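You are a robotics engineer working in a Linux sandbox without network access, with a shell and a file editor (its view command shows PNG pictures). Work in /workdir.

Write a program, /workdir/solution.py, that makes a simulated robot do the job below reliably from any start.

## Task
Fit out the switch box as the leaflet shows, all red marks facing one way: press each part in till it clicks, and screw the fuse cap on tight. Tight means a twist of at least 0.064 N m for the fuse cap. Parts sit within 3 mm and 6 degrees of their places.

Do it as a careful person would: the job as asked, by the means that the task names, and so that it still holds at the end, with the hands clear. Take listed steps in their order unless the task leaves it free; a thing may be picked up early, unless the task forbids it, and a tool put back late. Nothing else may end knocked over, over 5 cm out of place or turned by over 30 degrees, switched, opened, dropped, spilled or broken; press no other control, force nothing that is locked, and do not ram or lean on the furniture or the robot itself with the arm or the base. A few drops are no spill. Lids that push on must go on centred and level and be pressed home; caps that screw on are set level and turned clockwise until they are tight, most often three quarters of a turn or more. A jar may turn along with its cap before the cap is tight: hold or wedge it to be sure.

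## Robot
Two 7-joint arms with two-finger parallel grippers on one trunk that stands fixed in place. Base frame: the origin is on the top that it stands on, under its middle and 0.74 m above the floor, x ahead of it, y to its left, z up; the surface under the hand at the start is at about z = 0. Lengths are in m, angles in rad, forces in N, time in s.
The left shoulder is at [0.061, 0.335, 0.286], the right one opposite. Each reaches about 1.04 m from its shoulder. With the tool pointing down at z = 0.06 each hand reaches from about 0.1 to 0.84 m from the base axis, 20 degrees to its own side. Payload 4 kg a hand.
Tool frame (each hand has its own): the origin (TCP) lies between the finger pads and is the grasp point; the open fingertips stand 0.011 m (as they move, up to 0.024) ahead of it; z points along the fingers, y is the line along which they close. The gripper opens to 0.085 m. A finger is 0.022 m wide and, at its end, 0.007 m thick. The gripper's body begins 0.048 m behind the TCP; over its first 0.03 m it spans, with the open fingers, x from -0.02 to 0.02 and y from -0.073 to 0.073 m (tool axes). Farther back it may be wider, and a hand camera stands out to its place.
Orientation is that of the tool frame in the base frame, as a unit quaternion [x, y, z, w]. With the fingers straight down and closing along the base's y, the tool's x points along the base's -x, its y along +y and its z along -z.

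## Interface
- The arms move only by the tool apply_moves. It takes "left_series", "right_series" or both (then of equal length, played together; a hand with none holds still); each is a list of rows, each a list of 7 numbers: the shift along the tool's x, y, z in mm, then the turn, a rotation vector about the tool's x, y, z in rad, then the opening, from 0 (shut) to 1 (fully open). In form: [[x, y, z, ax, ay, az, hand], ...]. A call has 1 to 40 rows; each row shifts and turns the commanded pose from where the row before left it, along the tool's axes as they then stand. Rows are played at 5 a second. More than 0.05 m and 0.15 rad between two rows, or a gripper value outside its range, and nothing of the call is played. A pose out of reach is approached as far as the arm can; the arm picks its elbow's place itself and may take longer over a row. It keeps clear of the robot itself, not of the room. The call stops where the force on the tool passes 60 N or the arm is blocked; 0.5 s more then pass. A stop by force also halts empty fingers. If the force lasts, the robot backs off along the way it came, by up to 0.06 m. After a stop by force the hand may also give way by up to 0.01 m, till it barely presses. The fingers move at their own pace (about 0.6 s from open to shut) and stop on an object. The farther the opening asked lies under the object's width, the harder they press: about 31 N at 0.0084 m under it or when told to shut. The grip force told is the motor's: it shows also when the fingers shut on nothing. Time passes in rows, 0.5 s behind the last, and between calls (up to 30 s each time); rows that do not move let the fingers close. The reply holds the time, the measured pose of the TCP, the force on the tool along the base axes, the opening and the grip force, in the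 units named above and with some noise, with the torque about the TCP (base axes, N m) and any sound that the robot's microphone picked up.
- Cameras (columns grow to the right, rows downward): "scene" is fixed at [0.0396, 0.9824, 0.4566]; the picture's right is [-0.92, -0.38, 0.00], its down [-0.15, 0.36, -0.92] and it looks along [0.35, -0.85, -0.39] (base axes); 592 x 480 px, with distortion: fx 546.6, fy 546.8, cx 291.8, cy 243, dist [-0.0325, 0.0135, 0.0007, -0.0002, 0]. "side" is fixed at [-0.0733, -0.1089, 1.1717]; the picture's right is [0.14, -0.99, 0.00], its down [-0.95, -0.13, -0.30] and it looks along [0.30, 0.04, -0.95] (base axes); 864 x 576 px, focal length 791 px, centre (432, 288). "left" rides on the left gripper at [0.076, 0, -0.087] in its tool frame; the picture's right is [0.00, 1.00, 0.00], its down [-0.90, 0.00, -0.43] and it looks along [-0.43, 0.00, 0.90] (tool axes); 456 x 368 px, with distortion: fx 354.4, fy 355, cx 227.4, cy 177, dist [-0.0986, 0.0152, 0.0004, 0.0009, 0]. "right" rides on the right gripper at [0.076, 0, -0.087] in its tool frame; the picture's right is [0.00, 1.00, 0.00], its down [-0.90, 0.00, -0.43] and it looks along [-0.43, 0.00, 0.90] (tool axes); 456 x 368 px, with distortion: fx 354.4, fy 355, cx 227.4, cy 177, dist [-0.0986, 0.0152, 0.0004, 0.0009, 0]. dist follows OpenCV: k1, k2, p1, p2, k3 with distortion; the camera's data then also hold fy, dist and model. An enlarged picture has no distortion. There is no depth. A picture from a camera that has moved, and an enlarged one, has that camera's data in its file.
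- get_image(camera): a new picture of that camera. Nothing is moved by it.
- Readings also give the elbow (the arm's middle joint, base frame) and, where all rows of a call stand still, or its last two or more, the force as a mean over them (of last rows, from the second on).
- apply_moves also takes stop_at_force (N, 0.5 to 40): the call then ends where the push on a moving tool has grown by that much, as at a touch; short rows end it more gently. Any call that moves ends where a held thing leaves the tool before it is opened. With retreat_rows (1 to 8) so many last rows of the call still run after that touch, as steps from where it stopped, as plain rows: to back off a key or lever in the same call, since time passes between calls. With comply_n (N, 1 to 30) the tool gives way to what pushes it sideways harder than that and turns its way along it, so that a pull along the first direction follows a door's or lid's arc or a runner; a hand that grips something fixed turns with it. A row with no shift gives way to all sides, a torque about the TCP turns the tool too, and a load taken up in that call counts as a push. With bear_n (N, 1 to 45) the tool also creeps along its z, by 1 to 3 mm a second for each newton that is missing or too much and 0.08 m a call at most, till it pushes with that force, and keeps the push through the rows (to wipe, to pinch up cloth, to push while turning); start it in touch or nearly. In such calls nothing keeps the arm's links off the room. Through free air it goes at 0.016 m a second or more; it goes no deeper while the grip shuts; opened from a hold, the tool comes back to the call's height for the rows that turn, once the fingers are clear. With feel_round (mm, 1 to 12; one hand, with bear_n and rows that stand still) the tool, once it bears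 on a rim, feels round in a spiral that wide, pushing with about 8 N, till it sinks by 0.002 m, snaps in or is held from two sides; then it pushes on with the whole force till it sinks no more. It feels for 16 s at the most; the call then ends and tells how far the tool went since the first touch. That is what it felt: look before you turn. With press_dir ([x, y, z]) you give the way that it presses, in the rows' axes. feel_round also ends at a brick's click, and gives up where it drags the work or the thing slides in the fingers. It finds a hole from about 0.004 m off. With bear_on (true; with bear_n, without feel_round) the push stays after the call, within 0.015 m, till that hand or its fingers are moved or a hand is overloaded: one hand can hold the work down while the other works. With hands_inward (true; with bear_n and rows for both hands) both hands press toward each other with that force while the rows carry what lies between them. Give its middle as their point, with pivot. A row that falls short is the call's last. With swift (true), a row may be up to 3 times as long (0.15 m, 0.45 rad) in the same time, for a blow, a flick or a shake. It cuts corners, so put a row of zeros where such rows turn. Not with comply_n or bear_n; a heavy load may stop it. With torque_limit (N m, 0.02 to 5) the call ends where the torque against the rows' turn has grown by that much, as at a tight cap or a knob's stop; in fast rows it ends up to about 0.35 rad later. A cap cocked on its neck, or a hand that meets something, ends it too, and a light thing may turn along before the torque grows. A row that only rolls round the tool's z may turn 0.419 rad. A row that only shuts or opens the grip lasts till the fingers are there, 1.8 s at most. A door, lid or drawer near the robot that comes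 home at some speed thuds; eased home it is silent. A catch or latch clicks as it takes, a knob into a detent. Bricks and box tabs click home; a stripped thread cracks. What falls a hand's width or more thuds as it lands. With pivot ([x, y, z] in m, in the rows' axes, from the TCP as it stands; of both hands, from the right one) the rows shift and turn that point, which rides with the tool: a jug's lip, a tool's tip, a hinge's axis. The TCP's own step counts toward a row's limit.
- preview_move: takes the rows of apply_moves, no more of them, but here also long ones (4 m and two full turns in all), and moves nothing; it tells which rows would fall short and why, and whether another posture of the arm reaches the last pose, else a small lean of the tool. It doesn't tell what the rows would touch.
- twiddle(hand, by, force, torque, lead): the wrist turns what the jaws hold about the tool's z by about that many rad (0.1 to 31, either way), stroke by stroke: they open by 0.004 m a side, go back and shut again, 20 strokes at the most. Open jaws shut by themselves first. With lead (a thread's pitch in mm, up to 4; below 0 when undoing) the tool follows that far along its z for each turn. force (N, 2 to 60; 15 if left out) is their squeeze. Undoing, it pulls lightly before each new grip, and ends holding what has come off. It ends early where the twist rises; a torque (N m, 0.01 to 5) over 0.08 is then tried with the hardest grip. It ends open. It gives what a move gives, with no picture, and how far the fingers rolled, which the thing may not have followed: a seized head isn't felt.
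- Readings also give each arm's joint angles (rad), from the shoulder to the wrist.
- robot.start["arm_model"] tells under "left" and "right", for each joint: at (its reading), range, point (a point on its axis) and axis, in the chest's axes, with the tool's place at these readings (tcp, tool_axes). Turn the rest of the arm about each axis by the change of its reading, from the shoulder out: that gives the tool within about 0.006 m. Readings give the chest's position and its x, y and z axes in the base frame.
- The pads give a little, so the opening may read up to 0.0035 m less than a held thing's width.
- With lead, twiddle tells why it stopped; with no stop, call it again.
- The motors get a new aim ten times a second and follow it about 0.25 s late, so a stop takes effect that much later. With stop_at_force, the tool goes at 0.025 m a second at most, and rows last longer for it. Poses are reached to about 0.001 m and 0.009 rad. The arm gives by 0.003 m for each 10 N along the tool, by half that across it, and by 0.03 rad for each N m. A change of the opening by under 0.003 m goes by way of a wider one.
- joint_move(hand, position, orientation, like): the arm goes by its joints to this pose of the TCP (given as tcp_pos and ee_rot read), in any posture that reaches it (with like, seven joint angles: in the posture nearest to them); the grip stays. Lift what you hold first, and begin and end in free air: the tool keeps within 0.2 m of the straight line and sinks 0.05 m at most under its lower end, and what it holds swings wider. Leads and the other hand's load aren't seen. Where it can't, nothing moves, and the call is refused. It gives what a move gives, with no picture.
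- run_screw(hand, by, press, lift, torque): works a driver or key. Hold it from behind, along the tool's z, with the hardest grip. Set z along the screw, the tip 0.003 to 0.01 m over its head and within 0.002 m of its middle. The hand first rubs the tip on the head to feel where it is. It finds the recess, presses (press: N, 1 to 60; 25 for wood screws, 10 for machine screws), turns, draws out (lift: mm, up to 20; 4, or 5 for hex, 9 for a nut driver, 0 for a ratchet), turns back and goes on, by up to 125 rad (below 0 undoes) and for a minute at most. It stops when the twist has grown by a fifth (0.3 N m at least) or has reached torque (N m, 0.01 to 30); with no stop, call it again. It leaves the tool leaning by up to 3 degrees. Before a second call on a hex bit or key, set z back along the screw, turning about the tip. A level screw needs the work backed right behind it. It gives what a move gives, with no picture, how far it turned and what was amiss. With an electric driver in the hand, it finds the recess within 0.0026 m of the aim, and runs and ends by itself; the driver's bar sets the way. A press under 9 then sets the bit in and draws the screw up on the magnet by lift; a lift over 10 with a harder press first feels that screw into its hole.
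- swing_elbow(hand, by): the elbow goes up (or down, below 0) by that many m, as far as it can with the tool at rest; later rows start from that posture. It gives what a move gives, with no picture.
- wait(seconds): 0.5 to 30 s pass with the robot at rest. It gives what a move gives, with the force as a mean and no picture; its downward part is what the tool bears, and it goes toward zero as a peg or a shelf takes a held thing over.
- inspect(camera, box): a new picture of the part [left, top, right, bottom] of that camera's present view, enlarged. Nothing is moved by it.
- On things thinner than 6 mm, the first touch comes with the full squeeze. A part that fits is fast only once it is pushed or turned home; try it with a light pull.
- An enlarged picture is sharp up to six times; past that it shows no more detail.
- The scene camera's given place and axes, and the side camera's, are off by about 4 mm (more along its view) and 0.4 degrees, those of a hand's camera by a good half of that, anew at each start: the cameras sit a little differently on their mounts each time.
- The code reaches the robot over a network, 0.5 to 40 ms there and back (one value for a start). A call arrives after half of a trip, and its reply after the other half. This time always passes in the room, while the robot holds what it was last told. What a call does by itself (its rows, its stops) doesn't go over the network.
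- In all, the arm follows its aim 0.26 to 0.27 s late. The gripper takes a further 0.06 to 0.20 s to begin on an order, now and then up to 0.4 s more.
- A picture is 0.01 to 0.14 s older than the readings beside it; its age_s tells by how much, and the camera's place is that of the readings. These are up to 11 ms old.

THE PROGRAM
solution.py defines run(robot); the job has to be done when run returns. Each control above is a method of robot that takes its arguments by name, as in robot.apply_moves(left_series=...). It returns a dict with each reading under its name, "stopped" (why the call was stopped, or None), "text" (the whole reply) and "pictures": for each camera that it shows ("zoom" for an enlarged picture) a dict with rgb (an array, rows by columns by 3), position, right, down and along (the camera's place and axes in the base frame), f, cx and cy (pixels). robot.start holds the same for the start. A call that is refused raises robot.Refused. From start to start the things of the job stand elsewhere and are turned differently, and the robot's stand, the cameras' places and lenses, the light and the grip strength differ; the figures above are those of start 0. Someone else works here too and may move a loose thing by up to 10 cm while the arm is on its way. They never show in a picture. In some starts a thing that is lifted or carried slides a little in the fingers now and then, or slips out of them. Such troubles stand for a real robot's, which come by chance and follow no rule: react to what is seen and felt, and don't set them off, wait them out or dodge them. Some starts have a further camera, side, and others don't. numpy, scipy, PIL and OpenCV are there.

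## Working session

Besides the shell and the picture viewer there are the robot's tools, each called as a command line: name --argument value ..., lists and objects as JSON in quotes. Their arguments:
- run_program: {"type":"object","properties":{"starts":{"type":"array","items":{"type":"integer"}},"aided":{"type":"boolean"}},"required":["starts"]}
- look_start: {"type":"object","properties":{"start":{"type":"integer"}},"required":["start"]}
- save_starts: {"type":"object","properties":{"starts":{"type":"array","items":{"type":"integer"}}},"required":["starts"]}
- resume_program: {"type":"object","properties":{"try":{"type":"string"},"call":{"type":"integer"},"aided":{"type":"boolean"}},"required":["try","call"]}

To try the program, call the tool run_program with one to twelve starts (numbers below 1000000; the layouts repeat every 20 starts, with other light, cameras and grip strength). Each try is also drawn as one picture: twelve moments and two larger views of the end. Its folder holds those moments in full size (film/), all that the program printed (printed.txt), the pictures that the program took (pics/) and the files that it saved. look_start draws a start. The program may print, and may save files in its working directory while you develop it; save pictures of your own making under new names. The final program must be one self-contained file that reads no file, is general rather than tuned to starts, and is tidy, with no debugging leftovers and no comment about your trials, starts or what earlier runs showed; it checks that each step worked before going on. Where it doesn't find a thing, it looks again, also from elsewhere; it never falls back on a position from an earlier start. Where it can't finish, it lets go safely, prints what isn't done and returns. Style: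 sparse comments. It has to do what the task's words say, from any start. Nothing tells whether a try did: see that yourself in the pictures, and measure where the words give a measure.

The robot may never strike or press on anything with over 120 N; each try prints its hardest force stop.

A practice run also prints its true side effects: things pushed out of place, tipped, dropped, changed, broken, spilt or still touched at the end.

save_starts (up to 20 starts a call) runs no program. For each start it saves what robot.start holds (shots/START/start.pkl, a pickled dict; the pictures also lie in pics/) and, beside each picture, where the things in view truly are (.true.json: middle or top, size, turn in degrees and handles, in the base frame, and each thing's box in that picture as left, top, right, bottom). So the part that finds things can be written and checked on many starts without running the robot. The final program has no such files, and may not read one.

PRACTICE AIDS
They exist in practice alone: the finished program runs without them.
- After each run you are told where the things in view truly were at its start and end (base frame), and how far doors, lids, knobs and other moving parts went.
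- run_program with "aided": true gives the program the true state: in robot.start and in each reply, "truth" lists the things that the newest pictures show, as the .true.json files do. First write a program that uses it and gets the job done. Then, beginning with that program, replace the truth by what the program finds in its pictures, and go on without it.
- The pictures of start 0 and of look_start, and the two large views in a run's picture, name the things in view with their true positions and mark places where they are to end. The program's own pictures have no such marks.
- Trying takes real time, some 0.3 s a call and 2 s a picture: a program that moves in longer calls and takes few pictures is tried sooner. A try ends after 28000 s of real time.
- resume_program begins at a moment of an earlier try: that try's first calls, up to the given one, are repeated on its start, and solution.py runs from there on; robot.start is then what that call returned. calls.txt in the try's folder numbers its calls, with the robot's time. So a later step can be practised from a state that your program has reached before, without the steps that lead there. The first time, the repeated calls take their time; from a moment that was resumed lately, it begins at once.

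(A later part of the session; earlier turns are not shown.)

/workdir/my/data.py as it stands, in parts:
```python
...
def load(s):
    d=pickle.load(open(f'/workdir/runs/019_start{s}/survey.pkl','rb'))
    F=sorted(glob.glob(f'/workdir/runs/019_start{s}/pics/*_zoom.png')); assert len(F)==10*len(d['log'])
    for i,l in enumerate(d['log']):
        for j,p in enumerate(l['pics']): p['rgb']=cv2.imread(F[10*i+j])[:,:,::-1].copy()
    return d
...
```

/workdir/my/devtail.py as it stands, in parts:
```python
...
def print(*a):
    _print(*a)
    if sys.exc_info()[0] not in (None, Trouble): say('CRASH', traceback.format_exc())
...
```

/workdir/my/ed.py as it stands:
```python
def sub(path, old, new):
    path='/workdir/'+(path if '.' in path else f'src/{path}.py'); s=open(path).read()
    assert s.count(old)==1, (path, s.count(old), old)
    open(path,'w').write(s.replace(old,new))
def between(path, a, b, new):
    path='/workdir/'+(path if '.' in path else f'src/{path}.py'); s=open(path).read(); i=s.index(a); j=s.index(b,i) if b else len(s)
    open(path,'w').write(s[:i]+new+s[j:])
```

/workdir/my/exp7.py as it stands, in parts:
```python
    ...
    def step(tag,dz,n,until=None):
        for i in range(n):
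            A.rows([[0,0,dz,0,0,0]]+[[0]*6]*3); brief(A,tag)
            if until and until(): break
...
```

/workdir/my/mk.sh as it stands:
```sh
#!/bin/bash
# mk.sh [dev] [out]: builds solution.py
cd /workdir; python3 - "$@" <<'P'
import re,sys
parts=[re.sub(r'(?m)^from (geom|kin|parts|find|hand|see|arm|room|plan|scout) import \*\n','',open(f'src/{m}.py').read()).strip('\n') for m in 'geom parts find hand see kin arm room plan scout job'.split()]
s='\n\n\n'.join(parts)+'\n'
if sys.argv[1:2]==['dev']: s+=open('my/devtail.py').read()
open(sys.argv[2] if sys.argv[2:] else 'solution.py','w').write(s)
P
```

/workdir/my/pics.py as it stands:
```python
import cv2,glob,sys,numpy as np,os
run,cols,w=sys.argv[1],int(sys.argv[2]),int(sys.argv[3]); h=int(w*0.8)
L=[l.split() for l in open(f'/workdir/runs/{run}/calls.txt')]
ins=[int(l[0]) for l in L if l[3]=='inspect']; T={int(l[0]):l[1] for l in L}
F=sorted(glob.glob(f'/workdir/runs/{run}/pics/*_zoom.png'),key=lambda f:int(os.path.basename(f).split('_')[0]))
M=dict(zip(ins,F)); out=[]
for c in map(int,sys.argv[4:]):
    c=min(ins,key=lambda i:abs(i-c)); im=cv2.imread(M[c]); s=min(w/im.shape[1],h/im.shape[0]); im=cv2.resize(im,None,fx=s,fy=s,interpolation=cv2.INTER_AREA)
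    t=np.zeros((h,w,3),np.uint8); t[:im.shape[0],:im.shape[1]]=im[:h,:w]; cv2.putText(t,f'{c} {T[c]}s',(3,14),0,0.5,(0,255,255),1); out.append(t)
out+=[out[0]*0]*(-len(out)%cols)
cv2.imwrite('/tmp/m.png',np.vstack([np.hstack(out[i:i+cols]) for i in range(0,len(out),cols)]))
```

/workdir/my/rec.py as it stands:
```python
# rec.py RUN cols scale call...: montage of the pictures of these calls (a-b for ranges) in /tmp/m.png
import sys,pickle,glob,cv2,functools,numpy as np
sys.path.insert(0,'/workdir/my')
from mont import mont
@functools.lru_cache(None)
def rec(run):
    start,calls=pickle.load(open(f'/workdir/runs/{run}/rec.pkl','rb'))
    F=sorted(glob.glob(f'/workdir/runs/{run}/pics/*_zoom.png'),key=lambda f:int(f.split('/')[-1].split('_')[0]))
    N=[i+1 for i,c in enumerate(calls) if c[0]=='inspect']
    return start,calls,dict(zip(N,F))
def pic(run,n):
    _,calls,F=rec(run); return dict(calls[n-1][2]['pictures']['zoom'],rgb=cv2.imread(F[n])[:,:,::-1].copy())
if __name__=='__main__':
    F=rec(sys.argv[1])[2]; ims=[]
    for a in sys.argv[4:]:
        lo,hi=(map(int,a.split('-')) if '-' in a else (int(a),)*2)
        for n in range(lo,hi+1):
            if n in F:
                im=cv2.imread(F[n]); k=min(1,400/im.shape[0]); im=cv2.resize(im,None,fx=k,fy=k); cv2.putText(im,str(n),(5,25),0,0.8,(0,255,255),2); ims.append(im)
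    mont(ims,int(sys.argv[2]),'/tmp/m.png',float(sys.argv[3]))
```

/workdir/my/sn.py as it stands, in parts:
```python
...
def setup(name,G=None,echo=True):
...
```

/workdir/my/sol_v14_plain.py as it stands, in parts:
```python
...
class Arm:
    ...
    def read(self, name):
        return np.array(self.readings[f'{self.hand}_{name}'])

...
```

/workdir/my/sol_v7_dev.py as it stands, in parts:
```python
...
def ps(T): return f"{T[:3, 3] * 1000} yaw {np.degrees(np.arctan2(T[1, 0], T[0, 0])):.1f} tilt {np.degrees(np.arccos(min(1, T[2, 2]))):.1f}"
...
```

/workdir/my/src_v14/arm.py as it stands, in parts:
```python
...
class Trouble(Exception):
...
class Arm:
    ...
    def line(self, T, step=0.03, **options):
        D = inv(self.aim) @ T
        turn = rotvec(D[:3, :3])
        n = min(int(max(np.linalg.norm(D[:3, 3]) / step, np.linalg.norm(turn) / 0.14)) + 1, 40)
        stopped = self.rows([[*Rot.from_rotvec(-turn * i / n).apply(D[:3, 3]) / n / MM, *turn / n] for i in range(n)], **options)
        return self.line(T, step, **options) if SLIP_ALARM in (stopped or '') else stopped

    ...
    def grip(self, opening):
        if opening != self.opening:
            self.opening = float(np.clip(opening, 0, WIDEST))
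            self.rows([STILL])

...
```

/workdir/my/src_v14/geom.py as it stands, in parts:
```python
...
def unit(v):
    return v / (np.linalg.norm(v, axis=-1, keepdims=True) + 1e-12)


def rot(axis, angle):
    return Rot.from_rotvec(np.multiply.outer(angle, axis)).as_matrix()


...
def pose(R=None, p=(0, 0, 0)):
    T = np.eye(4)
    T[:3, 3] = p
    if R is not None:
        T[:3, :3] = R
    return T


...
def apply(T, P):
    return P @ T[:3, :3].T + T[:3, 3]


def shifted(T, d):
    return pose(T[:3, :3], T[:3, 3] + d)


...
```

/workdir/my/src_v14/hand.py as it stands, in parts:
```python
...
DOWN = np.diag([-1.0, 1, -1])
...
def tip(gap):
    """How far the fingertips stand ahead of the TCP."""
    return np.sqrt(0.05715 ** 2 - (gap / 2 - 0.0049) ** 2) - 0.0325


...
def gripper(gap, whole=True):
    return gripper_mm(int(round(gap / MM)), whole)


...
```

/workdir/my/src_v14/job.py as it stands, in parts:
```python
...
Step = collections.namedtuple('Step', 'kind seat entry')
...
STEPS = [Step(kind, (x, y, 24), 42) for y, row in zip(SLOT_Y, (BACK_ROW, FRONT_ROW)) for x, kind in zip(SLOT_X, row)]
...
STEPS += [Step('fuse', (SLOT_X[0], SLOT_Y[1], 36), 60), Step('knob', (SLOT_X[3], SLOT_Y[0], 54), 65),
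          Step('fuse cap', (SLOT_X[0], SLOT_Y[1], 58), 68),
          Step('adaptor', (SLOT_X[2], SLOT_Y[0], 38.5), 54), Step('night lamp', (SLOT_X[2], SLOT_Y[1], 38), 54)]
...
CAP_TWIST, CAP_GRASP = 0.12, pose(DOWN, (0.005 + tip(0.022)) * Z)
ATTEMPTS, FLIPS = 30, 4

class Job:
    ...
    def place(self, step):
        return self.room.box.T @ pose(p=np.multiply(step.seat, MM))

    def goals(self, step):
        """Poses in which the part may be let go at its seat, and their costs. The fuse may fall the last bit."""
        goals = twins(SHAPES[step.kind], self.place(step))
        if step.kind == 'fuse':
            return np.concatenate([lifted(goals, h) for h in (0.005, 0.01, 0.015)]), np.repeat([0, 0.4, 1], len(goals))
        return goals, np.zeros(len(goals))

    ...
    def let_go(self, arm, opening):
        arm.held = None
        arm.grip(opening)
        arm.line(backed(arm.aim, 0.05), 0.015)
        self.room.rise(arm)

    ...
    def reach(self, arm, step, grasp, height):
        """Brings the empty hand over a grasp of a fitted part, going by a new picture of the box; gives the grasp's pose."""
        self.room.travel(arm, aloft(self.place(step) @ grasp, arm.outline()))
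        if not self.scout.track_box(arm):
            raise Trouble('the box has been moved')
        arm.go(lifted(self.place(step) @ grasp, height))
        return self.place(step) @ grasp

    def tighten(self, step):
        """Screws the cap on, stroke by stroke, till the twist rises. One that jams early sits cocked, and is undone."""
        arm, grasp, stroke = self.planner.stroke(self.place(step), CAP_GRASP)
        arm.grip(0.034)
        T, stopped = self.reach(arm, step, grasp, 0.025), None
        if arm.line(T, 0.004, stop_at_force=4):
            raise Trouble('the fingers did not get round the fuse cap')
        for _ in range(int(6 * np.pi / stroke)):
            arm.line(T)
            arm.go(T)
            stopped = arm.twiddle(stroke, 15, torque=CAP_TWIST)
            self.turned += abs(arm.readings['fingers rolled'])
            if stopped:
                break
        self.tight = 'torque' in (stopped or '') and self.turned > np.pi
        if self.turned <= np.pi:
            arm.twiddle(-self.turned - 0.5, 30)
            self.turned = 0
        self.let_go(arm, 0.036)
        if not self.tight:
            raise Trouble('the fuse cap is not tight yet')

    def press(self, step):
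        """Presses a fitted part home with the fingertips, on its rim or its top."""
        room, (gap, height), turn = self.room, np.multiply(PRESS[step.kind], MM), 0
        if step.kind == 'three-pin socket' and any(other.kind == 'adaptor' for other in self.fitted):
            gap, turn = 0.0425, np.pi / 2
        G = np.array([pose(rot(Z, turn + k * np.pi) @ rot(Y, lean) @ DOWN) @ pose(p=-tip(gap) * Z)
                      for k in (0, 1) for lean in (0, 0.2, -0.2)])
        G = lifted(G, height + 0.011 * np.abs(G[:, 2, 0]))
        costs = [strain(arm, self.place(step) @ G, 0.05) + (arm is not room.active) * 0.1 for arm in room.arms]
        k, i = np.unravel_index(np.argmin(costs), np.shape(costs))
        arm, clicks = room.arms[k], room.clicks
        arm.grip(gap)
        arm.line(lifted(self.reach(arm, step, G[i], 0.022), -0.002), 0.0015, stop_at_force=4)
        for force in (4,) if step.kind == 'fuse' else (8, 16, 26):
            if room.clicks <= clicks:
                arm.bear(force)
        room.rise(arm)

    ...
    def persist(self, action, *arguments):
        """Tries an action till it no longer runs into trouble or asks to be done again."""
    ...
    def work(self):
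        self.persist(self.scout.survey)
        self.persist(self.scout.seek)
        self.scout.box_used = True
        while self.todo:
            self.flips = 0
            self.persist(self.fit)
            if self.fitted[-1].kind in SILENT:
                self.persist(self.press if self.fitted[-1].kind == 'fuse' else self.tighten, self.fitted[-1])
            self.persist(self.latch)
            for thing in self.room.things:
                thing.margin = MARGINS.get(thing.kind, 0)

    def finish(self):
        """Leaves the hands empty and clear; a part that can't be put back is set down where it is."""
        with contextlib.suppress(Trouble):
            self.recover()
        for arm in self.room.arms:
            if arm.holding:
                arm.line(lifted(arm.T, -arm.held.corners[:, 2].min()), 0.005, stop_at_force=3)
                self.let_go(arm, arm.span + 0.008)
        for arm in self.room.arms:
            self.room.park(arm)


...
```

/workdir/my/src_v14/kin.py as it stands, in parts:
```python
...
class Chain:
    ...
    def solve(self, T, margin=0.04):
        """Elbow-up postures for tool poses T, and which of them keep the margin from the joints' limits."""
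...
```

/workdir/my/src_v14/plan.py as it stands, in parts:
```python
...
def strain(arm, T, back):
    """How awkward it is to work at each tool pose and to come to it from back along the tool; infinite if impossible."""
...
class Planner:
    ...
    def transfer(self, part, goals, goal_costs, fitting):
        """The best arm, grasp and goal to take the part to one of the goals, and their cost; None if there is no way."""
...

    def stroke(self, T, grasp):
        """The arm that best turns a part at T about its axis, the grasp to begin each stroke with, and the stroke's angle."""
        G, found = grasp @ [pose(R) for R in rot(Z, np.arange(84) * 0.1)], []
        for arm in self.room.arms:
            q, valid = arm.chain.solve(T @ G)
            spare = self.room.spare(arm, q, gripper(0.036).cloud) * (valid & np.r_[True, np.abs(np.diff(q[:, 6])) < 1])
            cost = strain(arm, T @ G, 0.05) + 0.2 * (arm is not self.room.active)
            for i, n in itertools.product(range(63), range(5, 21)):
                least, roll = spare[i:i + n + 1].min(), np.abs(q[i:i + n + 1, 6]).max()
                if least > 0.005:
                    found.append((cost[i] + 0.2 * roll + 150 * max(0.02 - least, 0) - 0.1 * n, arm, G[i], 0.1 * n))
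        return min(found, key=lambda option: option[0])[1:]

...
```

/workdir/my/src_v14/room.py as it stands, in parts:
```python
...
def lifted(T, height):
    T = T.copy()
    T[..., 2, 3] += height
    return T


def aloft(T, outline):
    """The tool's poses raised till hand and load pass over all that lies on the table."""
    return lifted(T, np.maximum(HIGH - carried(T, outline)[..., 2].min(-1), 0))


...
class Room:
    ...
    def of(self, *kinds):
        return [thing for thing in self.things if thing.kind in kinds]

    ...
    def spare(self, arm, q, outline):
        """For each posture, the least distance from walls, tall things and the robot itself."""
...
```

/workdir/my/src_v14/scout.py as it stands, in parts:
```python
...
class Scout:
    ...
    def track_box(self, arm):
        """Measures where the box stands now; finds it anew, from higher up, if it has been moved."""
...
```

```bash
cd /workdir; sed -n '/== fuse holder/,/TROUBLE/p' runs/041_start158/log.txt | head -20 | cut -c1-200; grep -n -B3 -A14 "PRESS fuse" runs/041_start158/log.txt | cut -c1-200; cat my/snap.py my/sn.py
```

```text
 192  340.4 == fuse holder
 192  340.4 plan direct left cost 0.4 lean 0 goal [ 179.4 -307.1   24.3]
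 195  351.2 see fuse holder mid [110. -97.  18.] yaw 164.8 tilt 0.0 fit 0.87 v1 SURE
 195  351.2 examined fuse holder -> [1.2 0.3 0. ] [-0.   0.  -0.3]
 199  356.2    apply l {'stop_at_force': 5} [111.7 -96.6  42.5] F [0.9, -0.3, 0.4] gap 0.0648 
 201  358.7    apply l {'stop_at_force': 6} [111.8 -98.   55.5] F [0.0, -0.1, -0.1] gap 0.0448 
 202  360.0 pick True gap 44.8
 202  360.0 TROUBLE the fuse holder cannot be fitted as it is held
 208  370.9 == fuse holder
 208  370.9 plan direct left cost 0.5 lean 0 goal [ 179.4 -307.1   24.3]
 211  381.9 see fuse holder mid [109.6 -97.8  18. ] yaw 164.8 tilt 0.0 fit 0.86 v1 SURE
 211  381.9 examined fuse holder -> [ 0.3  0.7 -0.1] [-0.1 -0.  -0.2]
 215  386.8    apply l {'stop_at_force': 5} [107.2 -97.3  42.3] F [0.4, 1.1, 0.2] gap 0.0651 
 217  388.8    apply l {'stop_at_force': 6} [106.8 -97.9  54.9] F [0.9, -0.3, 0.0] gap 0.0449 
 218  390.2 pick True gap 44.9
 221  401.4 box [ 0.2  0.1 -0. ] [-0.  -0.  -0.1] sup 0.77 1761
 223  402.7 box [ 0.2  0.3 -0. ] [ 0.  -0.  -0.1] sup 0.92 1083
 224  403.7 over [-0.1 -0.  25.3] [0.1 0.1 0.1] true -
 225  405.2    apply l {'stop_at_force': 3} [ 181.8 -306.6   86. ] F [0.5, -0.4, 0.4] gap 0.0449 
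 226  408.5    apply l {'bear_n': 7} [ 182.1 -306.3   70.7] F [0.7, 1.5, 6.9] gap 0.0449 
290- 426  755.0 in True False [ 0.4 -0.3  0.7] [ 0.1 -0.2  0.3]
291- 430  758.2 seated True [ 0.1 -0.4  0.1] [ 0.  0. -0.] fit 0.62
292- 430  758.2 done fuse (-62.5, -42, 36) clicks 10
293: 430  758.2 PRESS fuse
294- 434  769.9 box [-0.8 -0.6 -0. ] [-0. -0.  0.] sup 0.73 3294
295- 436  775.0    apply l {'stop_at_force': 4} [ 179.5 -306.7   92.3] F [0.4, 0.6, 2.2] gap 0.0 
296- 437  776.7    apply l {'bear_n': 4} [ 179.9 -307.5   92.1] F [-1.2, -0.2, 2.5] gap 0.0 
297- 438  777.6 == knob
298- 438  777.6 plan direct right cost 0.7 lean 0 goal [ 284.  -213.    54.1]
299- 443  788.9 see knob mid [ 277.  -570.8   12.2] yaw 167.4 tilt 0.0 fit 0.92 v1 SURE
300- 443  788.9 examined knob -> [-0.3 -0.3  0. ] [-0.  -0.  -0.5]
301- 447  794.3    apply r {'stop_at_force': 5} [ 278.5 -570.2   32.9] F [0.7, -0.2, 0.9] gap 0.044 
302- 451  799.0 DOUBT [ 277.  -570.8   12.2]
303- 451  799.0 TROUBLE the knob did not come up in the grip
304- 451  799.0 == knob
305- 454  803.2 visit right [ 329.9 -498.7   43.4] 0.32
306- 455  803.2 see None 
307- 457  803.2 see knob mid [ 358.6 -670.3    0.9] yaw -3.7 tilt 100.6 fit 0.21 v1 
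# snap.py RUN call...: replays a try with its own program and saves the job's state at the first fit/examine/scan at or after each call
import sys,pickle,os
sys.path.insert(0,'/workdir/my')
from replay import *
run=sys.argv[1]; os.environ['DEV_RUN']=run; g=program(f'/workdir/runs/{run}/solution.py'); todo=sorted(map(int,sys.argv[2:])); jobs=[]
g['wrap'](g['Job'],'__init__',lambda s,r:jobs.append(s))
def dump(*a,**k):
    R=g['REC']; job=jobs[0]; room=job.room
    if R.n<todo[0] or not room.box: return
    n=todo.pop(0)
    st=dict(run=run,n=R.n,t=R.t,start={k:v for k,v in R.start.items() if k!='truth'},readings={k:v for k,v in room.readings.items() if k not in('pictures','truth')},table=room.table,
        things=[(t.kind,t.T,t.fit,t.sure) for t in room.things],arms=[(a.mount,a.gain,a.home,a.aim,a.opening) for a in room.arms],active=room.arms.index(room.active),
        fitted=[tuple(s) for s in job.fitted],wanted=dict(job.scout.wanted))
    pickle.dump(st,open(f'/workdir/my/snaps/{run}_{n}.pkl','wb')); print(run,n,'at',R.n,flush=True)
    if not todo: raise Diverged('done')
for c,m in (('Planner','transfer'),('Scout','examine'),('Scout','scan'),('Scout','scan_top')): g['wrap'](g[c],m,dump)
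try: g['run'](Replay(run))
except Diverged as e: print(run,'stopped:',e)
import sys,pickle,time
sys.path.insert(0,'/workdir/my')
from replay import *
import rec as RC
def setup(name,G=None,echo=True):
    g=program(); st=pickle.load(open(f'/workdir/my/snaps/{name}.pkl','rb')); run=st['run']
    class Rb:
        start=st['start']; Refused=Exception
        def inspect(s,**k): return {'pictures':{'zoom':s.pic}}
    rb=Rb(); g['REC']=g['Recorder'](rb); job=g['restore'](st,rb); calls=RC.rec(run)[1]; g['ECHO']=echo
    def view(n,at=None):
        for c in calls[:n]:
            if not isinstance(c[2],str): job.room.readings.update({k:v for k,v in c[2].items() if k!='pictures'})
        rb.pic=RC.pic(run,n); return job.scout.look(job.room.arms[calls[n-1][1]['camera']=='right'],at=at)
    if G is not None: G.update({k:v for k,v in g.items() if k[0]!='_' and k not in('view','print')})
    np.set_printoptions(precision=2,suppress=True,linewidth=200)
    return g,job,view
```

```bash
cd /workdir/my; export OMP_NUM_THREADS=1 OPENBLAS_NUM_THREADS=1; time python3 snap.py 041_start158 192 438 2>&1 | tail -5
```

```text
041_start158 192 at 192
Trying again: the fuse holder cannot be fitted as it is held.
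041_start158 438 at 438
041_start158 stopped: done
real	1m15.681s
user	1m15.193s
sys	0m0.704s
```

```bash
cd /workdir; export OMP_NUM_THREADS=1 OPENBLAS_NUM_THREADS=1; python3 - <<'P'
import json,glob,os,numpy as np
np.set_printoptions(precision=0,suppress=True,linewidth=200)
run='043_start178'
L=[l.split() for l in open(f'runs/{run}/calls.txt')]
ins=[(int(l[0]),l[1]) for l in L if l[3]=='inspect']
F=sorted(glob.glob(f'runs/{run}/pics/*_zoom.json'),key=lambda f:int(os.path.basename(f).split('_')[0]))
for (n,t),f in list(zip(ins,F))[-12:]:
    j=json.load(open(f)); print(n,t,os.path.basename(f),np.array(j['position'])*1000,np.array(j['along'])*100)
P
grep -l REFUSED runs/*/log.txt | while read f; do echo $f $(grep -c REFUSED $f); done; python3 my/pics.py 043_start178 4 400 330 341 397 494 511 519 588 599 614 621 504 549
```

```text
560 1062.0 613_zoom.json [ 327. -256.  265.] [-47. -23. -85.]
561 1071.0 614_zoom.json [ 328. -256.  265.] [-47. -23. -85.]
579 1098.7 633_zoom.json [374.  27. 216.] [-31.  30. -90.]
580 1099.1 634_zoom.json [374.  27. 216.] [-31.  30. -90.]
589 1113.9 643_zoom.json [ 306. -300.  236.] [-43.  -2. -90.]
591 1115.2 645_zoom.json [ 307. -300.  178.] [-43.  -2. -90.]
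599 1125.4 653_zoom.json [ 307. -300.  228.] [-43.  -2. -90.]
603 1135.0 657_zoom.json [  80. -669.  170.] [ 71.  42. -57.]
604 1135.3 658_zoom.json [  80. -669.  170.] [ 71.  41. -57.]
612 1149.1 667_zoom.json [ 288. -300.  205.] [-82.  -4. -57.]
614 1150.7 669_zoom.json [ 288. -299.  152.] [-82.  -5. -57.]
621 1162.0 676_zoom.json [ 315. -300.  188.] [-83.  -5. -56.]
runs/022_start42/log.txt 3
runs/028_start65/log.txt 3
runs/028_start73/log.txt 1
runs/028_start78/log.txt 2
runs/030_start1002/log.txt 150
runs/030_start1007/log.txt 23
runs/030_start1016/log.txt 13
runs/035_start1020/log.txt 3
runs/035_start1021/log.txt 1
runs/035_start1024/log.txt 3
runs/035_start1025/log.txt 3
runs/035_start1031/log.txt 7
runs/036_start102/log.txt 1
runs/036_start105/log.txt 4
runs/037_start118/log.txt 7
runs/039_start125/log.txt 1
runs/039_start135/log.txt 7
runs/040_start137/log.txt 1
```

View /tmp/m.png

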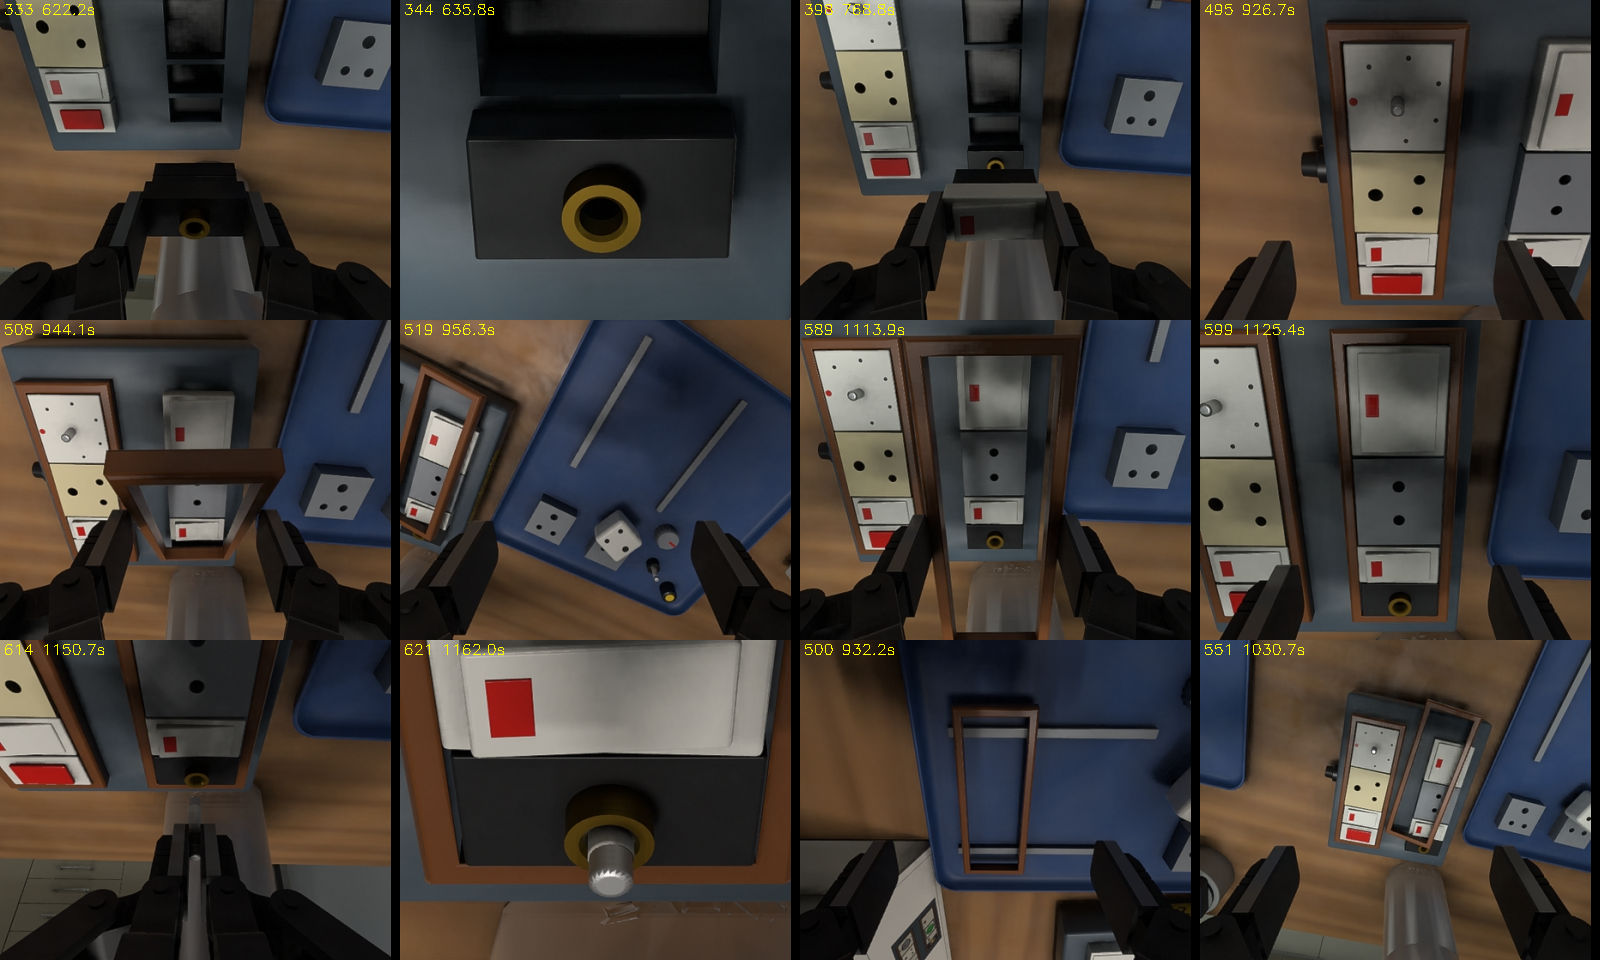

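```bash
cd /workdir/my; export OMP_NUM_THREADS=1 OPENBLAS_NUM_THREADS=1; cat > u1.py <<'P'
from sn import *
g,job,view=setup('041_start158_438',globals(),False)
room=job.room; L,Rr=room.arms
print('box',ps(room.box.T), 'homes',[a.home[1] for a in room.arms], Rr.chain.shoulder)
B0=room.box.T.copy()
for name,B in (('158',B0),('178',pose(rot(Z,np.radians(2.7)),(0.228+0.0,-0.254-0.0075,0)))):
    room.box.T=B; step=STEPS[10]; print(name,'fuse at',job.place(step)[:3,3]*1000)
    gap,height=0,0.0317
    G = np.array([pose(rot(Z, k * np.pi) @ rot(Y, lean) @ DOWN) @ pose(p=-tip(gap) * Z) for k in (0, 1) for lean in (0, 0.2, -0.2)])
    G = lifted(G, height + 0.011 * np.abs(G[:, 2, 0]))
    T=job.place(step)@G
    for arm in room.arms:
        A=aloft(T,gripper(0).cloud)
        print(arm.hand,'strain',strain(arm,T,0.05),'spare',room.spare(arm,arm.chain.solve(T)[0],gripper(0).cloud)*1000,'above',room.spare(arm,arm.chain.solve(A)[0],gripper(0).cloud)*1000)
    try:
        arm,grasp,stroke=job.planner.stroke(job.place(STEPS[12]),CAP_GRASP); print('stroke',arm.hand,stroke,np.degrees(np.arctan2(grasp[1,0],grasp[0,0])))
    except Exception as e: print('stroke',repr(e))
    Gs=CAP_GRASP@[pose(R) for R in rot(Z,np.arange(24)*np.pi/12)]; T=job.place(STEPS[12])@Gs
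    for arm in room.arms:
        q,v=arm.chain.solve(T); A=aloft(T,gripper(0.036).cloud)
        print(arm.hand,v.astype(int),(room.spare(arm,q,gripper(0.036).cloud)*1000).round(),(room.spare(arm,arm.chain.solve(A)[0],gripper(0.036).cloud)*1000).round(),strain(arm,T,0.05),sep='\n   ')
    cap=room.of('fuse cap')[0]; p=job.planner.transfer(cap,*job.goals(STEPS[12]),True); print('cap',p and (p[0].hand,p[3]))
P
python3 u1.py
```

```text
box [ 238.14 -259.4     0.12] yaw 5.3 tilt 0.0 homes [array([-0.  , -0.11,  0.  ,  1.9 ,  0.  ,  1.35,  0.  ]), array([-1.6 , -0.11,  0.  ,  1.9 ,  0.  ,  1.35,  0.  ])] [ 0.06 -0.33  0.29]
158 fuse at [ 179.8  -307.01   36.12]
left strain [0.08 0.29 0.27 0.07 0.28 0.27] spare [-34.68 -14.62 -60.97  12.19 -61.    38.36] above [-34.68  -6.94 -60.27  14.52 -60.29  45.74]
right strain [inf inf inf inf inf inf] spare [-43.64 -24.19 -69.74 -37.66 -69.73  -2.24] above [-43.67 -16.54 -56.68  -6.95 -30.77  20.78]
stroke left 1.9000000000000001 59.67886302252712
left
   [1 1 1 1 1 1 0 1 1 1 1 1 1 1 1 1 1 1 1 1 1 1 1 1]
   [-37. -29. -20.  -7.  -1.  -3.  -1.  -3.  13.  13.  13.  13.  13.  13.  13.  13.  -1.  -3.  -1.  -3.  -0. -17. -22. -37.]
   [-34. -27. -26. -11.  -4.  -5.  -4.  -5.  13.  14.  14.  14.  14.  14.  14.  14.  -4.  -5.  -4.  -5.  -5. -23. -27. -34.]
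   [0.08 0.1  0.11 0.12 0.14 0.49  inf 0.14 0.13 0.11 0.1  0.09 0.07 0.06 0.05 0.03 0.02 0.01 0.   0.02 0.03 0.04 0.06 0.07]
right
   [0 0 0 0 0 0 0 0 0 0 0 0 0 0 0 0 0 0 0 0 0 0 0 0]
   [-46. -40. -40. -40. -40. -40. -40. -40. -40. -40. -40. -40. -40. -40. -40. -40. -40. -40. -40. -40. -40. -40. -40. -46.]
   [-43. -35. -33. -15. -14. -13. -14. -14.  -8.  -8.  -8.  -8.  -8.  -8.  -8.  -8. -14. -13. -14. -14. -17. -34. -35. -43.]
   [inf inf inf inf inf inf inf inf inf inf inf inf inf inf inf inf inf inf inf inf inf inf inf inf]
cap None
178 fuse at [ 167.55 -306.4    36.  ]
left strain [0.08 0.29 0.28 0.07 0.28 0.26] spare [-45.06 -27.23 -71.72 -10.75 -71.74  25.52] above [-44.98 -19.63 -70.94  -8.19 -70.96  32.73]
right strain [inf inf inf inf inf inf] spare [-50.72 -35.82 -75.77 -43.91 -75.75  -9.47] above [-50.65 -28.48 -50.09 -17.66 -38.    12.11]
stroke ValueError('min() iterable argument is empty')
left
   [1 1 1 1 1 1 0 1 1 1 1 1 1 1 1 1 1 1 1 1 1 1 1 1]
   [-48. -31. -27. -10. -14. -13. -13. -13. -10. -10. -10. -10. -10. -10. -10. -10. -14. -12. -13. -13. -14. -29. -36. -48.]
   [-44. -38. -34. -15. -17. -16. -17. -16.  -9.  -9.  -9.  -9.  -9.  -9.  -9.  -9. -17. -15. -17. -16. -19. -37. -36. -44.]
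   [0.08 0.1  0.11 0.12 0.14 0.55  inf 0.14 0.12 0.11 0.1  0.09 0.07 0.06 0.05 0.03 0.02 0.01 0.01 0.02 0.03 0.05 0.06 0.07]
right
   [0 0 0 0 0 0 0 0 0 0 0 0 0 0 0 0 0 0 0 0 0 0 0 0]
   [-54. -46. -46. -46. -46. -46. -46. -46. -46. -46. -46. -46. -46. -46. -46. -46. -46. -46. -46. -46. -46. -46. -48. -53.]
   [-50. -49. -38. -19. -26. -23. -26. -23. -12. -13. -18. -15. -17. -15. -12. -19. -26. -22. -26. -23. -31. -48. -45. -49.]
   [inf inf inf inf inf inf inf inf inf inf inf inf inf inf inf inf inf inf inf inf inf inf inf inf]
cap None
```

```bash
cd /workdir/my; export OMP_NUM_THREADS=1 OPENBLAS_NUM_THREADS=1; python3 - <<'P'
from ed import *
sub('plan','''    def stroke(self, T, grasp):
''','''    def handiest(self, T, gap):
        """The arm, and which of the tool poses T, that suit best for work with the empty hand."""
        room = self.room
        costs = [strain(arm, T, 0.05) + 0.1 * (arm is not room.active)
                 + 10 * (room.spare(arm, arm.chain.solve(T)[0], gripper(gap).cloud) < 0.005) for arm in room.arms]
        k, i = np.unravel_index(np.argmin(costs), np.shape(costs))
        return room.arms[k], i

    def stroke(self, T, grasp):
''')
sub('job','''        costs = [strain(arm, self.place(step) @ G, 0.05) + (arm is not room.active) * 0.1 for arm in room.arms]
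        k, i = np.unravel_index(np.argmin(costs), np.shape(costs))
        arm, clicks = room.arms[k], room.clicks
''','''        (arm, i), clicks = self.planner.handiest(self.place(step) @ G, gap), room.clicks
''')
sub('job','''ATTEMPTS, FLIPS''','''# The room that turning the cap takes from an arm's axis, and the width of the box's bar between its two rows of slots.
CAP_ROOM, BOX_BAR = 0.138, 0.043
ATTEMPTS, FLIPS''')
sub('job','''    def tighten(self, step):
''','''    def make_room(self):
        """Slides the empty box a little, by its middle bar, if it stands too near an arm for the fuse cap to be turned."""
        room, top = self.room, Step('box', (0, 0, 42), 42)
        cap = self.place(next(step for step in STEPS if step.kind == 'fuse cap'))[:3, 3]
        away = min(((cap - arm.chain.shoulder) * (X + Y) for arm in room.arms), key=np.linalg.norm)
        if np.linalg.norm(away) > CAP_ROOM - 0.008:
            return True
        G, opening = np.array([pose(rot(Z, k * np.pi) @ DOWN, (tip(BOX_BAR) - 0.008) * Z) for k in (0, 1)]), BOX_BAR + 0.017
        arm, i = self.planner.handiest(self.place(top) @ G, opening)
        arm.grip(opening)
        T = self.reach(arm, top, G[i], 0.025)
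        if arm.line(T, 0.004, stop_at_force=4):
            raise Trouble('the fingers did not get into the box')
        arm.grip(BOX_BAR - 0.01)
        arm.line(shifted(T, CAP_ROOM * unit(away) - away), 0.003, stop_at_force=15)
        room.box.T = shifted(room.box.T, (arm.T - T)[:3, 3] * (X + Y))
        self.let_go(arm, opening)
        self.scout.track_box(arm)
        return False

    def tighten(self, step):
''')
sub('job','''        self.scout.box_used = True
''','''        with contextlib.suppress(Trouble):
            self.persist(self.make_room)
        self.scout.box_used = True
''')
sub('job','''"""Brings the empty hand over a grasp of a fitted part, going by a new picture of the box; gives the grasp's pose."""''','''"""Brings the empty hand over a grasp at the step's seat, going by a new picture of the box; gives the grasp's pose."""''')
P
cat > u2.py <<'P'
from sn import *
g,job,view=setup('041_start158_192',globals(),False)
room=job.room; top=Step('box',(0,0,42),42)
G=np.array([pose(rot(Z, k * np.pi) @ DOWN, (tip(BOX_BAR) - 0.008) * Z) for k in (0, 1)])
arm,i=job.planner.handiest(job.place(top)@G,0.06); T=job.place(top)@G[i]
print(arm.hand,i,T[:3,3]*1000,apply(T,gripper(0.043).cloud)[:,2].min(),room.spare(arm,arm.chain.solve(T[None])[0],gripper(0.06).cloud))
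cap=job.place(STEPS[12])[:3,3]; away=min(((cap - arm.chain.shoulder) * (X + Y) for arm in room.arms), key=np.linalg.norm); d=CAP_ROOM*unit(away)-away
print(np.linalg.norm(away)*1000,d*1000); room.box.T=shifted(room.box.T,d)
arm,grasp,stroke=job.planner.stroke(job.place(STEPS[12]),CAP_GRASP); print('stroke',arm.hand,stroke)
P
python3 u2.py; cd ..; my/mk.sh dev; awk 'length>130' src/*.py
```

```text
left 1 [ 237.69 -259.48   56.48] 0.03429172248987407 [0.08]
121.53591669585944 [16.17  3.1   0.  ]
stroke left 2.0
```

run_program --starts '[178,198,218]'

```text
start 178: the program ran to its end; ended at 1112 s after 589 calls; force stops 0; side effects: none; picture: runs/044_start178/film.png
truly, at the start (base frame, m): switch box middle [0.237, -0.251, 0.021], turned 5.0 degrees; pilot lamp module middle [0.217, -0.119, 0.017], turned -75.0 degrees; narrow switch module middle [0.209, 0.28, 0.012], turned -104.0 degrees; three-pin socket module middle [0.378, 0.083, 0.019], turned -51.0 degrees; fan regulator module middle [0.36, 0.185, 0.025], turned 99.0 degrees; fuse holder module middle [0.11, -0.096, 0.018], turned -15.0 degrees; narrow switch module middle [0.312, 0.275, 0.017], turned 25.0 degrees; two-pin socket module middle [0.134, 0.006, 0.015], turned 85.0 degrees; wide switch module middle [0.086, 0.166, 0.017], turned 87.0 degrees; trim frame middle [0.336, -0.48, 0.016], turned -90.0 degrees; trim frame middle [0.421, -0.48, 0.016], turned -90.0 degrees; regulator knob middle [0.276, -0.571, 0.013], turned 167.0 degrees; fuse cap middle [0.199, -0.629, 0.014], turned -34.0 degrees; three-pin adaptor middle [0.262, -0.504, 0.03], turned 157.0 degrees; plug-in night lamp middle [0.332, -0.751, 0.031], turned -172.0 degrees; switch box leaflet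 middle [0.576, -0.215, 0.133], turned -90.0 degrees
truly, at the end (base frame, m): switch box middle [0.247, -0.247, 0.021], turned 5.0 degrees; pilot lamp module middle [0.182, -0.218, 0.041], turned 4.0 degrees; narrow switch module middle [0.214, -0.3, 0.041], turned 3.0 degrees; three-pin socket module middle [0.244, -0.213, 0.039], turned 5.0 degrees; fan regulator module middle [0.294, -0.209, 0.045], turned 4.0 degrees; fuse holder module middle [0.189, -0.301, 0.042], turned 5.0 degrees; narrow switch module middle [0.207, -0.216, 0.042], turned 4.0 degrees; two-pin socket module middle [0.251, -0.297, 0.039], turned -175.0 degrees; wide switch module middle [0.301, -0.293, 0.041], turned 5.0 degrees; trim frame middle [0.244, -0.213, 0.047], turned -175.0 degrees; trim frame middle [0.251, -0.297, 0.047], turned -175.0 degrees; regulator knob middle [0.294, -0.209, 0.063], turned 4.0 degrees; fuse cap middle [0.189, -0.301, 0.065], turned 21.0 degrees; three-pin adaptor middle [0.244, -0.212, 0.063], turned 5.0 degrees; plug-in night lamp middle [0.251, -0.297, 0.069], turned -175.0 degrees; blue parts tray middle [0.321, 0.09, 0.008], turned -90.0 degrees
The switch box is fitted out.
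 589 1112.4 end cpu 93 rss 532 /workdir/runs/044_start178

start 198: the program ran to its end; ended at 1118 s after 602 calls; force stops 0; side effects: none; picture: runs/044_start198/film.png
truly, at the start (base frame, m): switch box middle [0.237, -0.251, 0.021], turned 5.0 degrees; pilot lamp module middle [0.217, -0.119, 0.017], turned -75.0 degrees; narrow switch module middle [0.209, 0.28, 0.012], turned -104.0 degrees; three-pin socket module middle [0.378, 0.083, 0.019], turned -51.0 degrees; fan regulator module middle [0.36, 0.185, 0.025], turned 99.0 degrees; fuse holder module middle [0.11, -0.096, 0.018], turned -15.0 degrees; narrow switch module middle [0.312, 0.275, 0.017], turned 25.0 degrees; two-pin socket module middle [0.134, 0.006, 0.015], turned 85.0 degrees; wide switch module middle [0.086, 0.166, 0.017], turned 87.0 degrees; trim frame middle [0.336, -0.48, 0.016], turned -90.0 degrees; trim frame middle [0.421, -0.48, 0.016], turned -90.0 degrees; regulator knob middle [0.276, -0.571, 0.013], turned 167.0 degrees; fuse cap middle [0.199, -0.629, 0.014], turned -34.0 degrees; three-pin adaptor middle [0.262, -0.504, 0.03], turned 157.0 degrees; plug-in night lamp middle [0.332, -0.751, 0.031], turned -172.0 degrees; blue parts tray middle [0.321, -0.52, 0.012], turned -90.0 degrees
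truly, at the end (base frame, m): switch box middle [0.249, -0.247, 0.021], turned 5.0 degrees; pilot lamp module middle [0.184, -0.218, 0.041], turned 4.0 degrees; narrow switch module middle [0.215, -0.3, 0.041], turned 4.0 degrees; three-pin socket module middle [0.246, -0.213, 0.039], turned 5.0 degrees; fan regulator module middle [0.296, -0.209, 0.045], turned 4.0 degrees; fuse holder module middle [0.19, -0.302, 0.042], turned 5.0 degrees; narrow switch module middle [0.209, -0.216, 0.042], turned 4.0 degrees; two-pin socket module middle [0.252, -0.297, 0.039], turned -175.0 degrees; wide switch module middle [0.302, -0.293, 0.041], turned 5.0 degrees; trim frame middle [0.246, -0.213, 0.047], turned -175.0 degrees; trim frame middle [0.252, -0.297, 0.047], turned 5.0 degrees; regulator knob middle [0.296, -0.209, 0.063], turned 5.0 degrees; fuse cap middle [0.19, -0.302, 0.064], turned 42.0 degrees; three-pin adaptor middle [0.246, -0.214, 0.063], turned 5.0 degrees; plug-in night lamp middle [0.253, -0.297, 0.069], turned -175.0 degrees; blue parts tray middle [0.321, 0.09, 0.008], turned -90.0 degrees
Trying again: the two-pin socket did not come up in the grip.
Trying again: the two-pin socket slipped out of the fingers.
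The switch box is fitted out.
 602 1118.3 end cpu 94 rss 595 /workdir/runs/044_start198

start 218: the program ran to its end; ended at 1098 s after 617 calls; force stops 0; side effects: none; picture: runs/044_start218/film.png
truly, at the start (base frame, m): cartridge fuse middle [0.226, -0.585, 0.02], turned -90.0 degrees; switch box middle [0.237, -0.251, 0.021], turned 5.0 degrees; pilot lamp module middle [0.217, -0.119, 0.017], turned -75.0 degrees; narrow switch module middle [0.209, 0.28, 0.012], turned -104.0 degrees; three-pin socket module middle [0.378, 0.083, 0.019], turned -51.0 degrees; fan regulator module middle [0.36, 0.185, 0.025], turned 99.0 degrees; fuse holder module middle [0.11, -0.096, 0.018], turned -15.0 degrees; narrow switch module middle [0.312, 0.275, 0.017], turned 25.0 degrees; two-pin socket module middle [0.134, 0.006, 0.015], turned 85.0 degrees; wide switch module middle [0.086, 0.166, 0.017], turned 87.0 degrees; trim frame middle [0.336, -0.48, 0.016], turned -90.0 degrees; trim frame middle [0.421, -0.48, 0.016], turned -90.0 degrees; regulator knob middle [0.276, -0.571, 0.013], turned 167.0 degrees; fuse cap middle [0.199, -0.629, 0.014], turned -34.0 degrees; three-pin adaptor middle [0.262, -0.504, 0.03], turned 157.0 degrees; plug-in night lamp middle [0.333, -0.751, 0.031], turned -172.0 degrees
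truly, at the end (base frame, m): cartridge fuse middle [0.189, -0.304, 0.052], turned -115.0 degrees; switch box middle [0.247, -0.248, 0.021], turned 4.0 degrees; pilot lamp module middle [0.182, -0.22, 0.041], turned 4.0 degrees; narrow switch module middle [0.213, -0.301, 0.041], turned 4.0 degrees; three-pin socket module middle [0.244, -0.215, 0.039], turned 4.0 degrees; fan regulator module middle [0.294, -0.211, 0.045], turned 4.0 degrees; fuse holder module middle [0.189, -0.303, 0.042], turned 5.0 degrees; narrow switch module middle [0.207, -0.217, 0.041], turned 4.0 degrees; two-pin socket module middle [0.251, -0.298, 0.039], turned -175.0 degrees; wide switch module middle [0.301, -0.294, 0.041], turned 5.0 degrees; trim frame middle [0.244, -0.215, 0.047], turned -175.0 degrees; trim frame middle [0.251, -0.298, 0.047], turned 5.0 degrees; regulator knob middle [0.294, -0.211, 0.063], turned 5.0 degrees; fuse cap middle [0.188, -0.303, 0.064], turned -66.0 degrees; three-pin adaptor middle [0.244, -0.215, 0.062], turned 4.0 degrees; plug-in night lamp middle [0.251, -0.298, 0.069], turned -175.0 degrees
Trying again: no clear way.
The switch box is fitted out.
 617 1097.6 end cpu 92 rss 548 /workdir/runs/044_start218
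```

```bash
cd /workdir; sed -n '/seek/,/== pilot/p' runs/044_start198/log.txt | head -12 | cut -c1-170; grep -hE "REFUSED|TROUBLE|tight " runs/044_start*/log.txt | cut -c1-120; my/mk.sh; cp -r src my/src_v15; cp solution.py my/sol_v15_plain.py; python3 -c "import ast;ast.parse(open('solution.py').read())"; grep -cE "open\(|pickle|imread|truth|development" solution.py; diff my/sol_v14_plain.py solution.py | grep -c '^[<>]'; tail -3 solution.py
```

```text
  94  194.7 seek [] 15 parts
  98  207.5 box [ 0.4 -0.3  0. ] [-0.  0. -0.] sup 0.85 1475
 100  210.6    apply l {'stop_at_force': 4} [ 238.6 -258.3   56. ] F [-0.1, 0.0, -0.3] gap 0.0605 
 102  213.5    apply l {'stop_at_force': 15} [ 249.7 -255.7   56. ] F [-6.2, 0.0, -0.7] gap 0.043 
 106  217.3 box [0.1 0.5 0. ] [-0.   0.  -0.8] sup 0.86 1471
 106  217.3 == pilot lamp
 539 1027.3 tight 12.408999999999999
 312  556.9 TROUBLE the two-pin socket did not come up in the grip
 327  579.5 TROUBLE the two-pin socket slipped out of the fingers
 552 1029.4 tight 12.408999999999999
 490  843.2 REFUSED joint_move it found no way there; nothing moved
 490  843.2 TROUBLE joint_move refused: it found no way there; nothing moved
 492  845.6 REFUSED joint_move it found no way there; nothing moved
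 492  845.6 TROUBLE joint_move refused: it found no way there; nothing moved
 494  850.0 REFUSED joint_move it found no way there; nothing moved
 494  850.0 TROUBLE joint_move refused: it found no way there; nothing moved
 496  851.4 REFUSED joint_move it found no way there; nothing moved
 496  851.4 TROUBLE joint_move refused: it found no way there; nothing moved
 498  852.9 REFUSED joint_move it found no way there; nothing moved
 498  852.9 TROUBLE joint_move refused: it found no way there; nothing moved
 500  855.1 REFUSED joint_move it found no way there; nothing moved
 500  855.1 TROUBLE joint_move refused: it found no way there; nothing moved
 502  856.6 REFUSED joint_move it found no way there; nothing moved
 502  856.6 TROUBLE joint_move refused: it found no way there; nothing moved
 502  856.6 TROUBLE no clear way
 561 1004.5 tight 12.426
0
38
            print(f'Stopped: {trouble}.')
    left = job.flaws + [step.kind for step in job.todo] + ['tightening the fuse cap'] * (not job.tight)
    print(f'Not done: {", ".join(left)}.' if left else 'The switch box is fitted out.')
```

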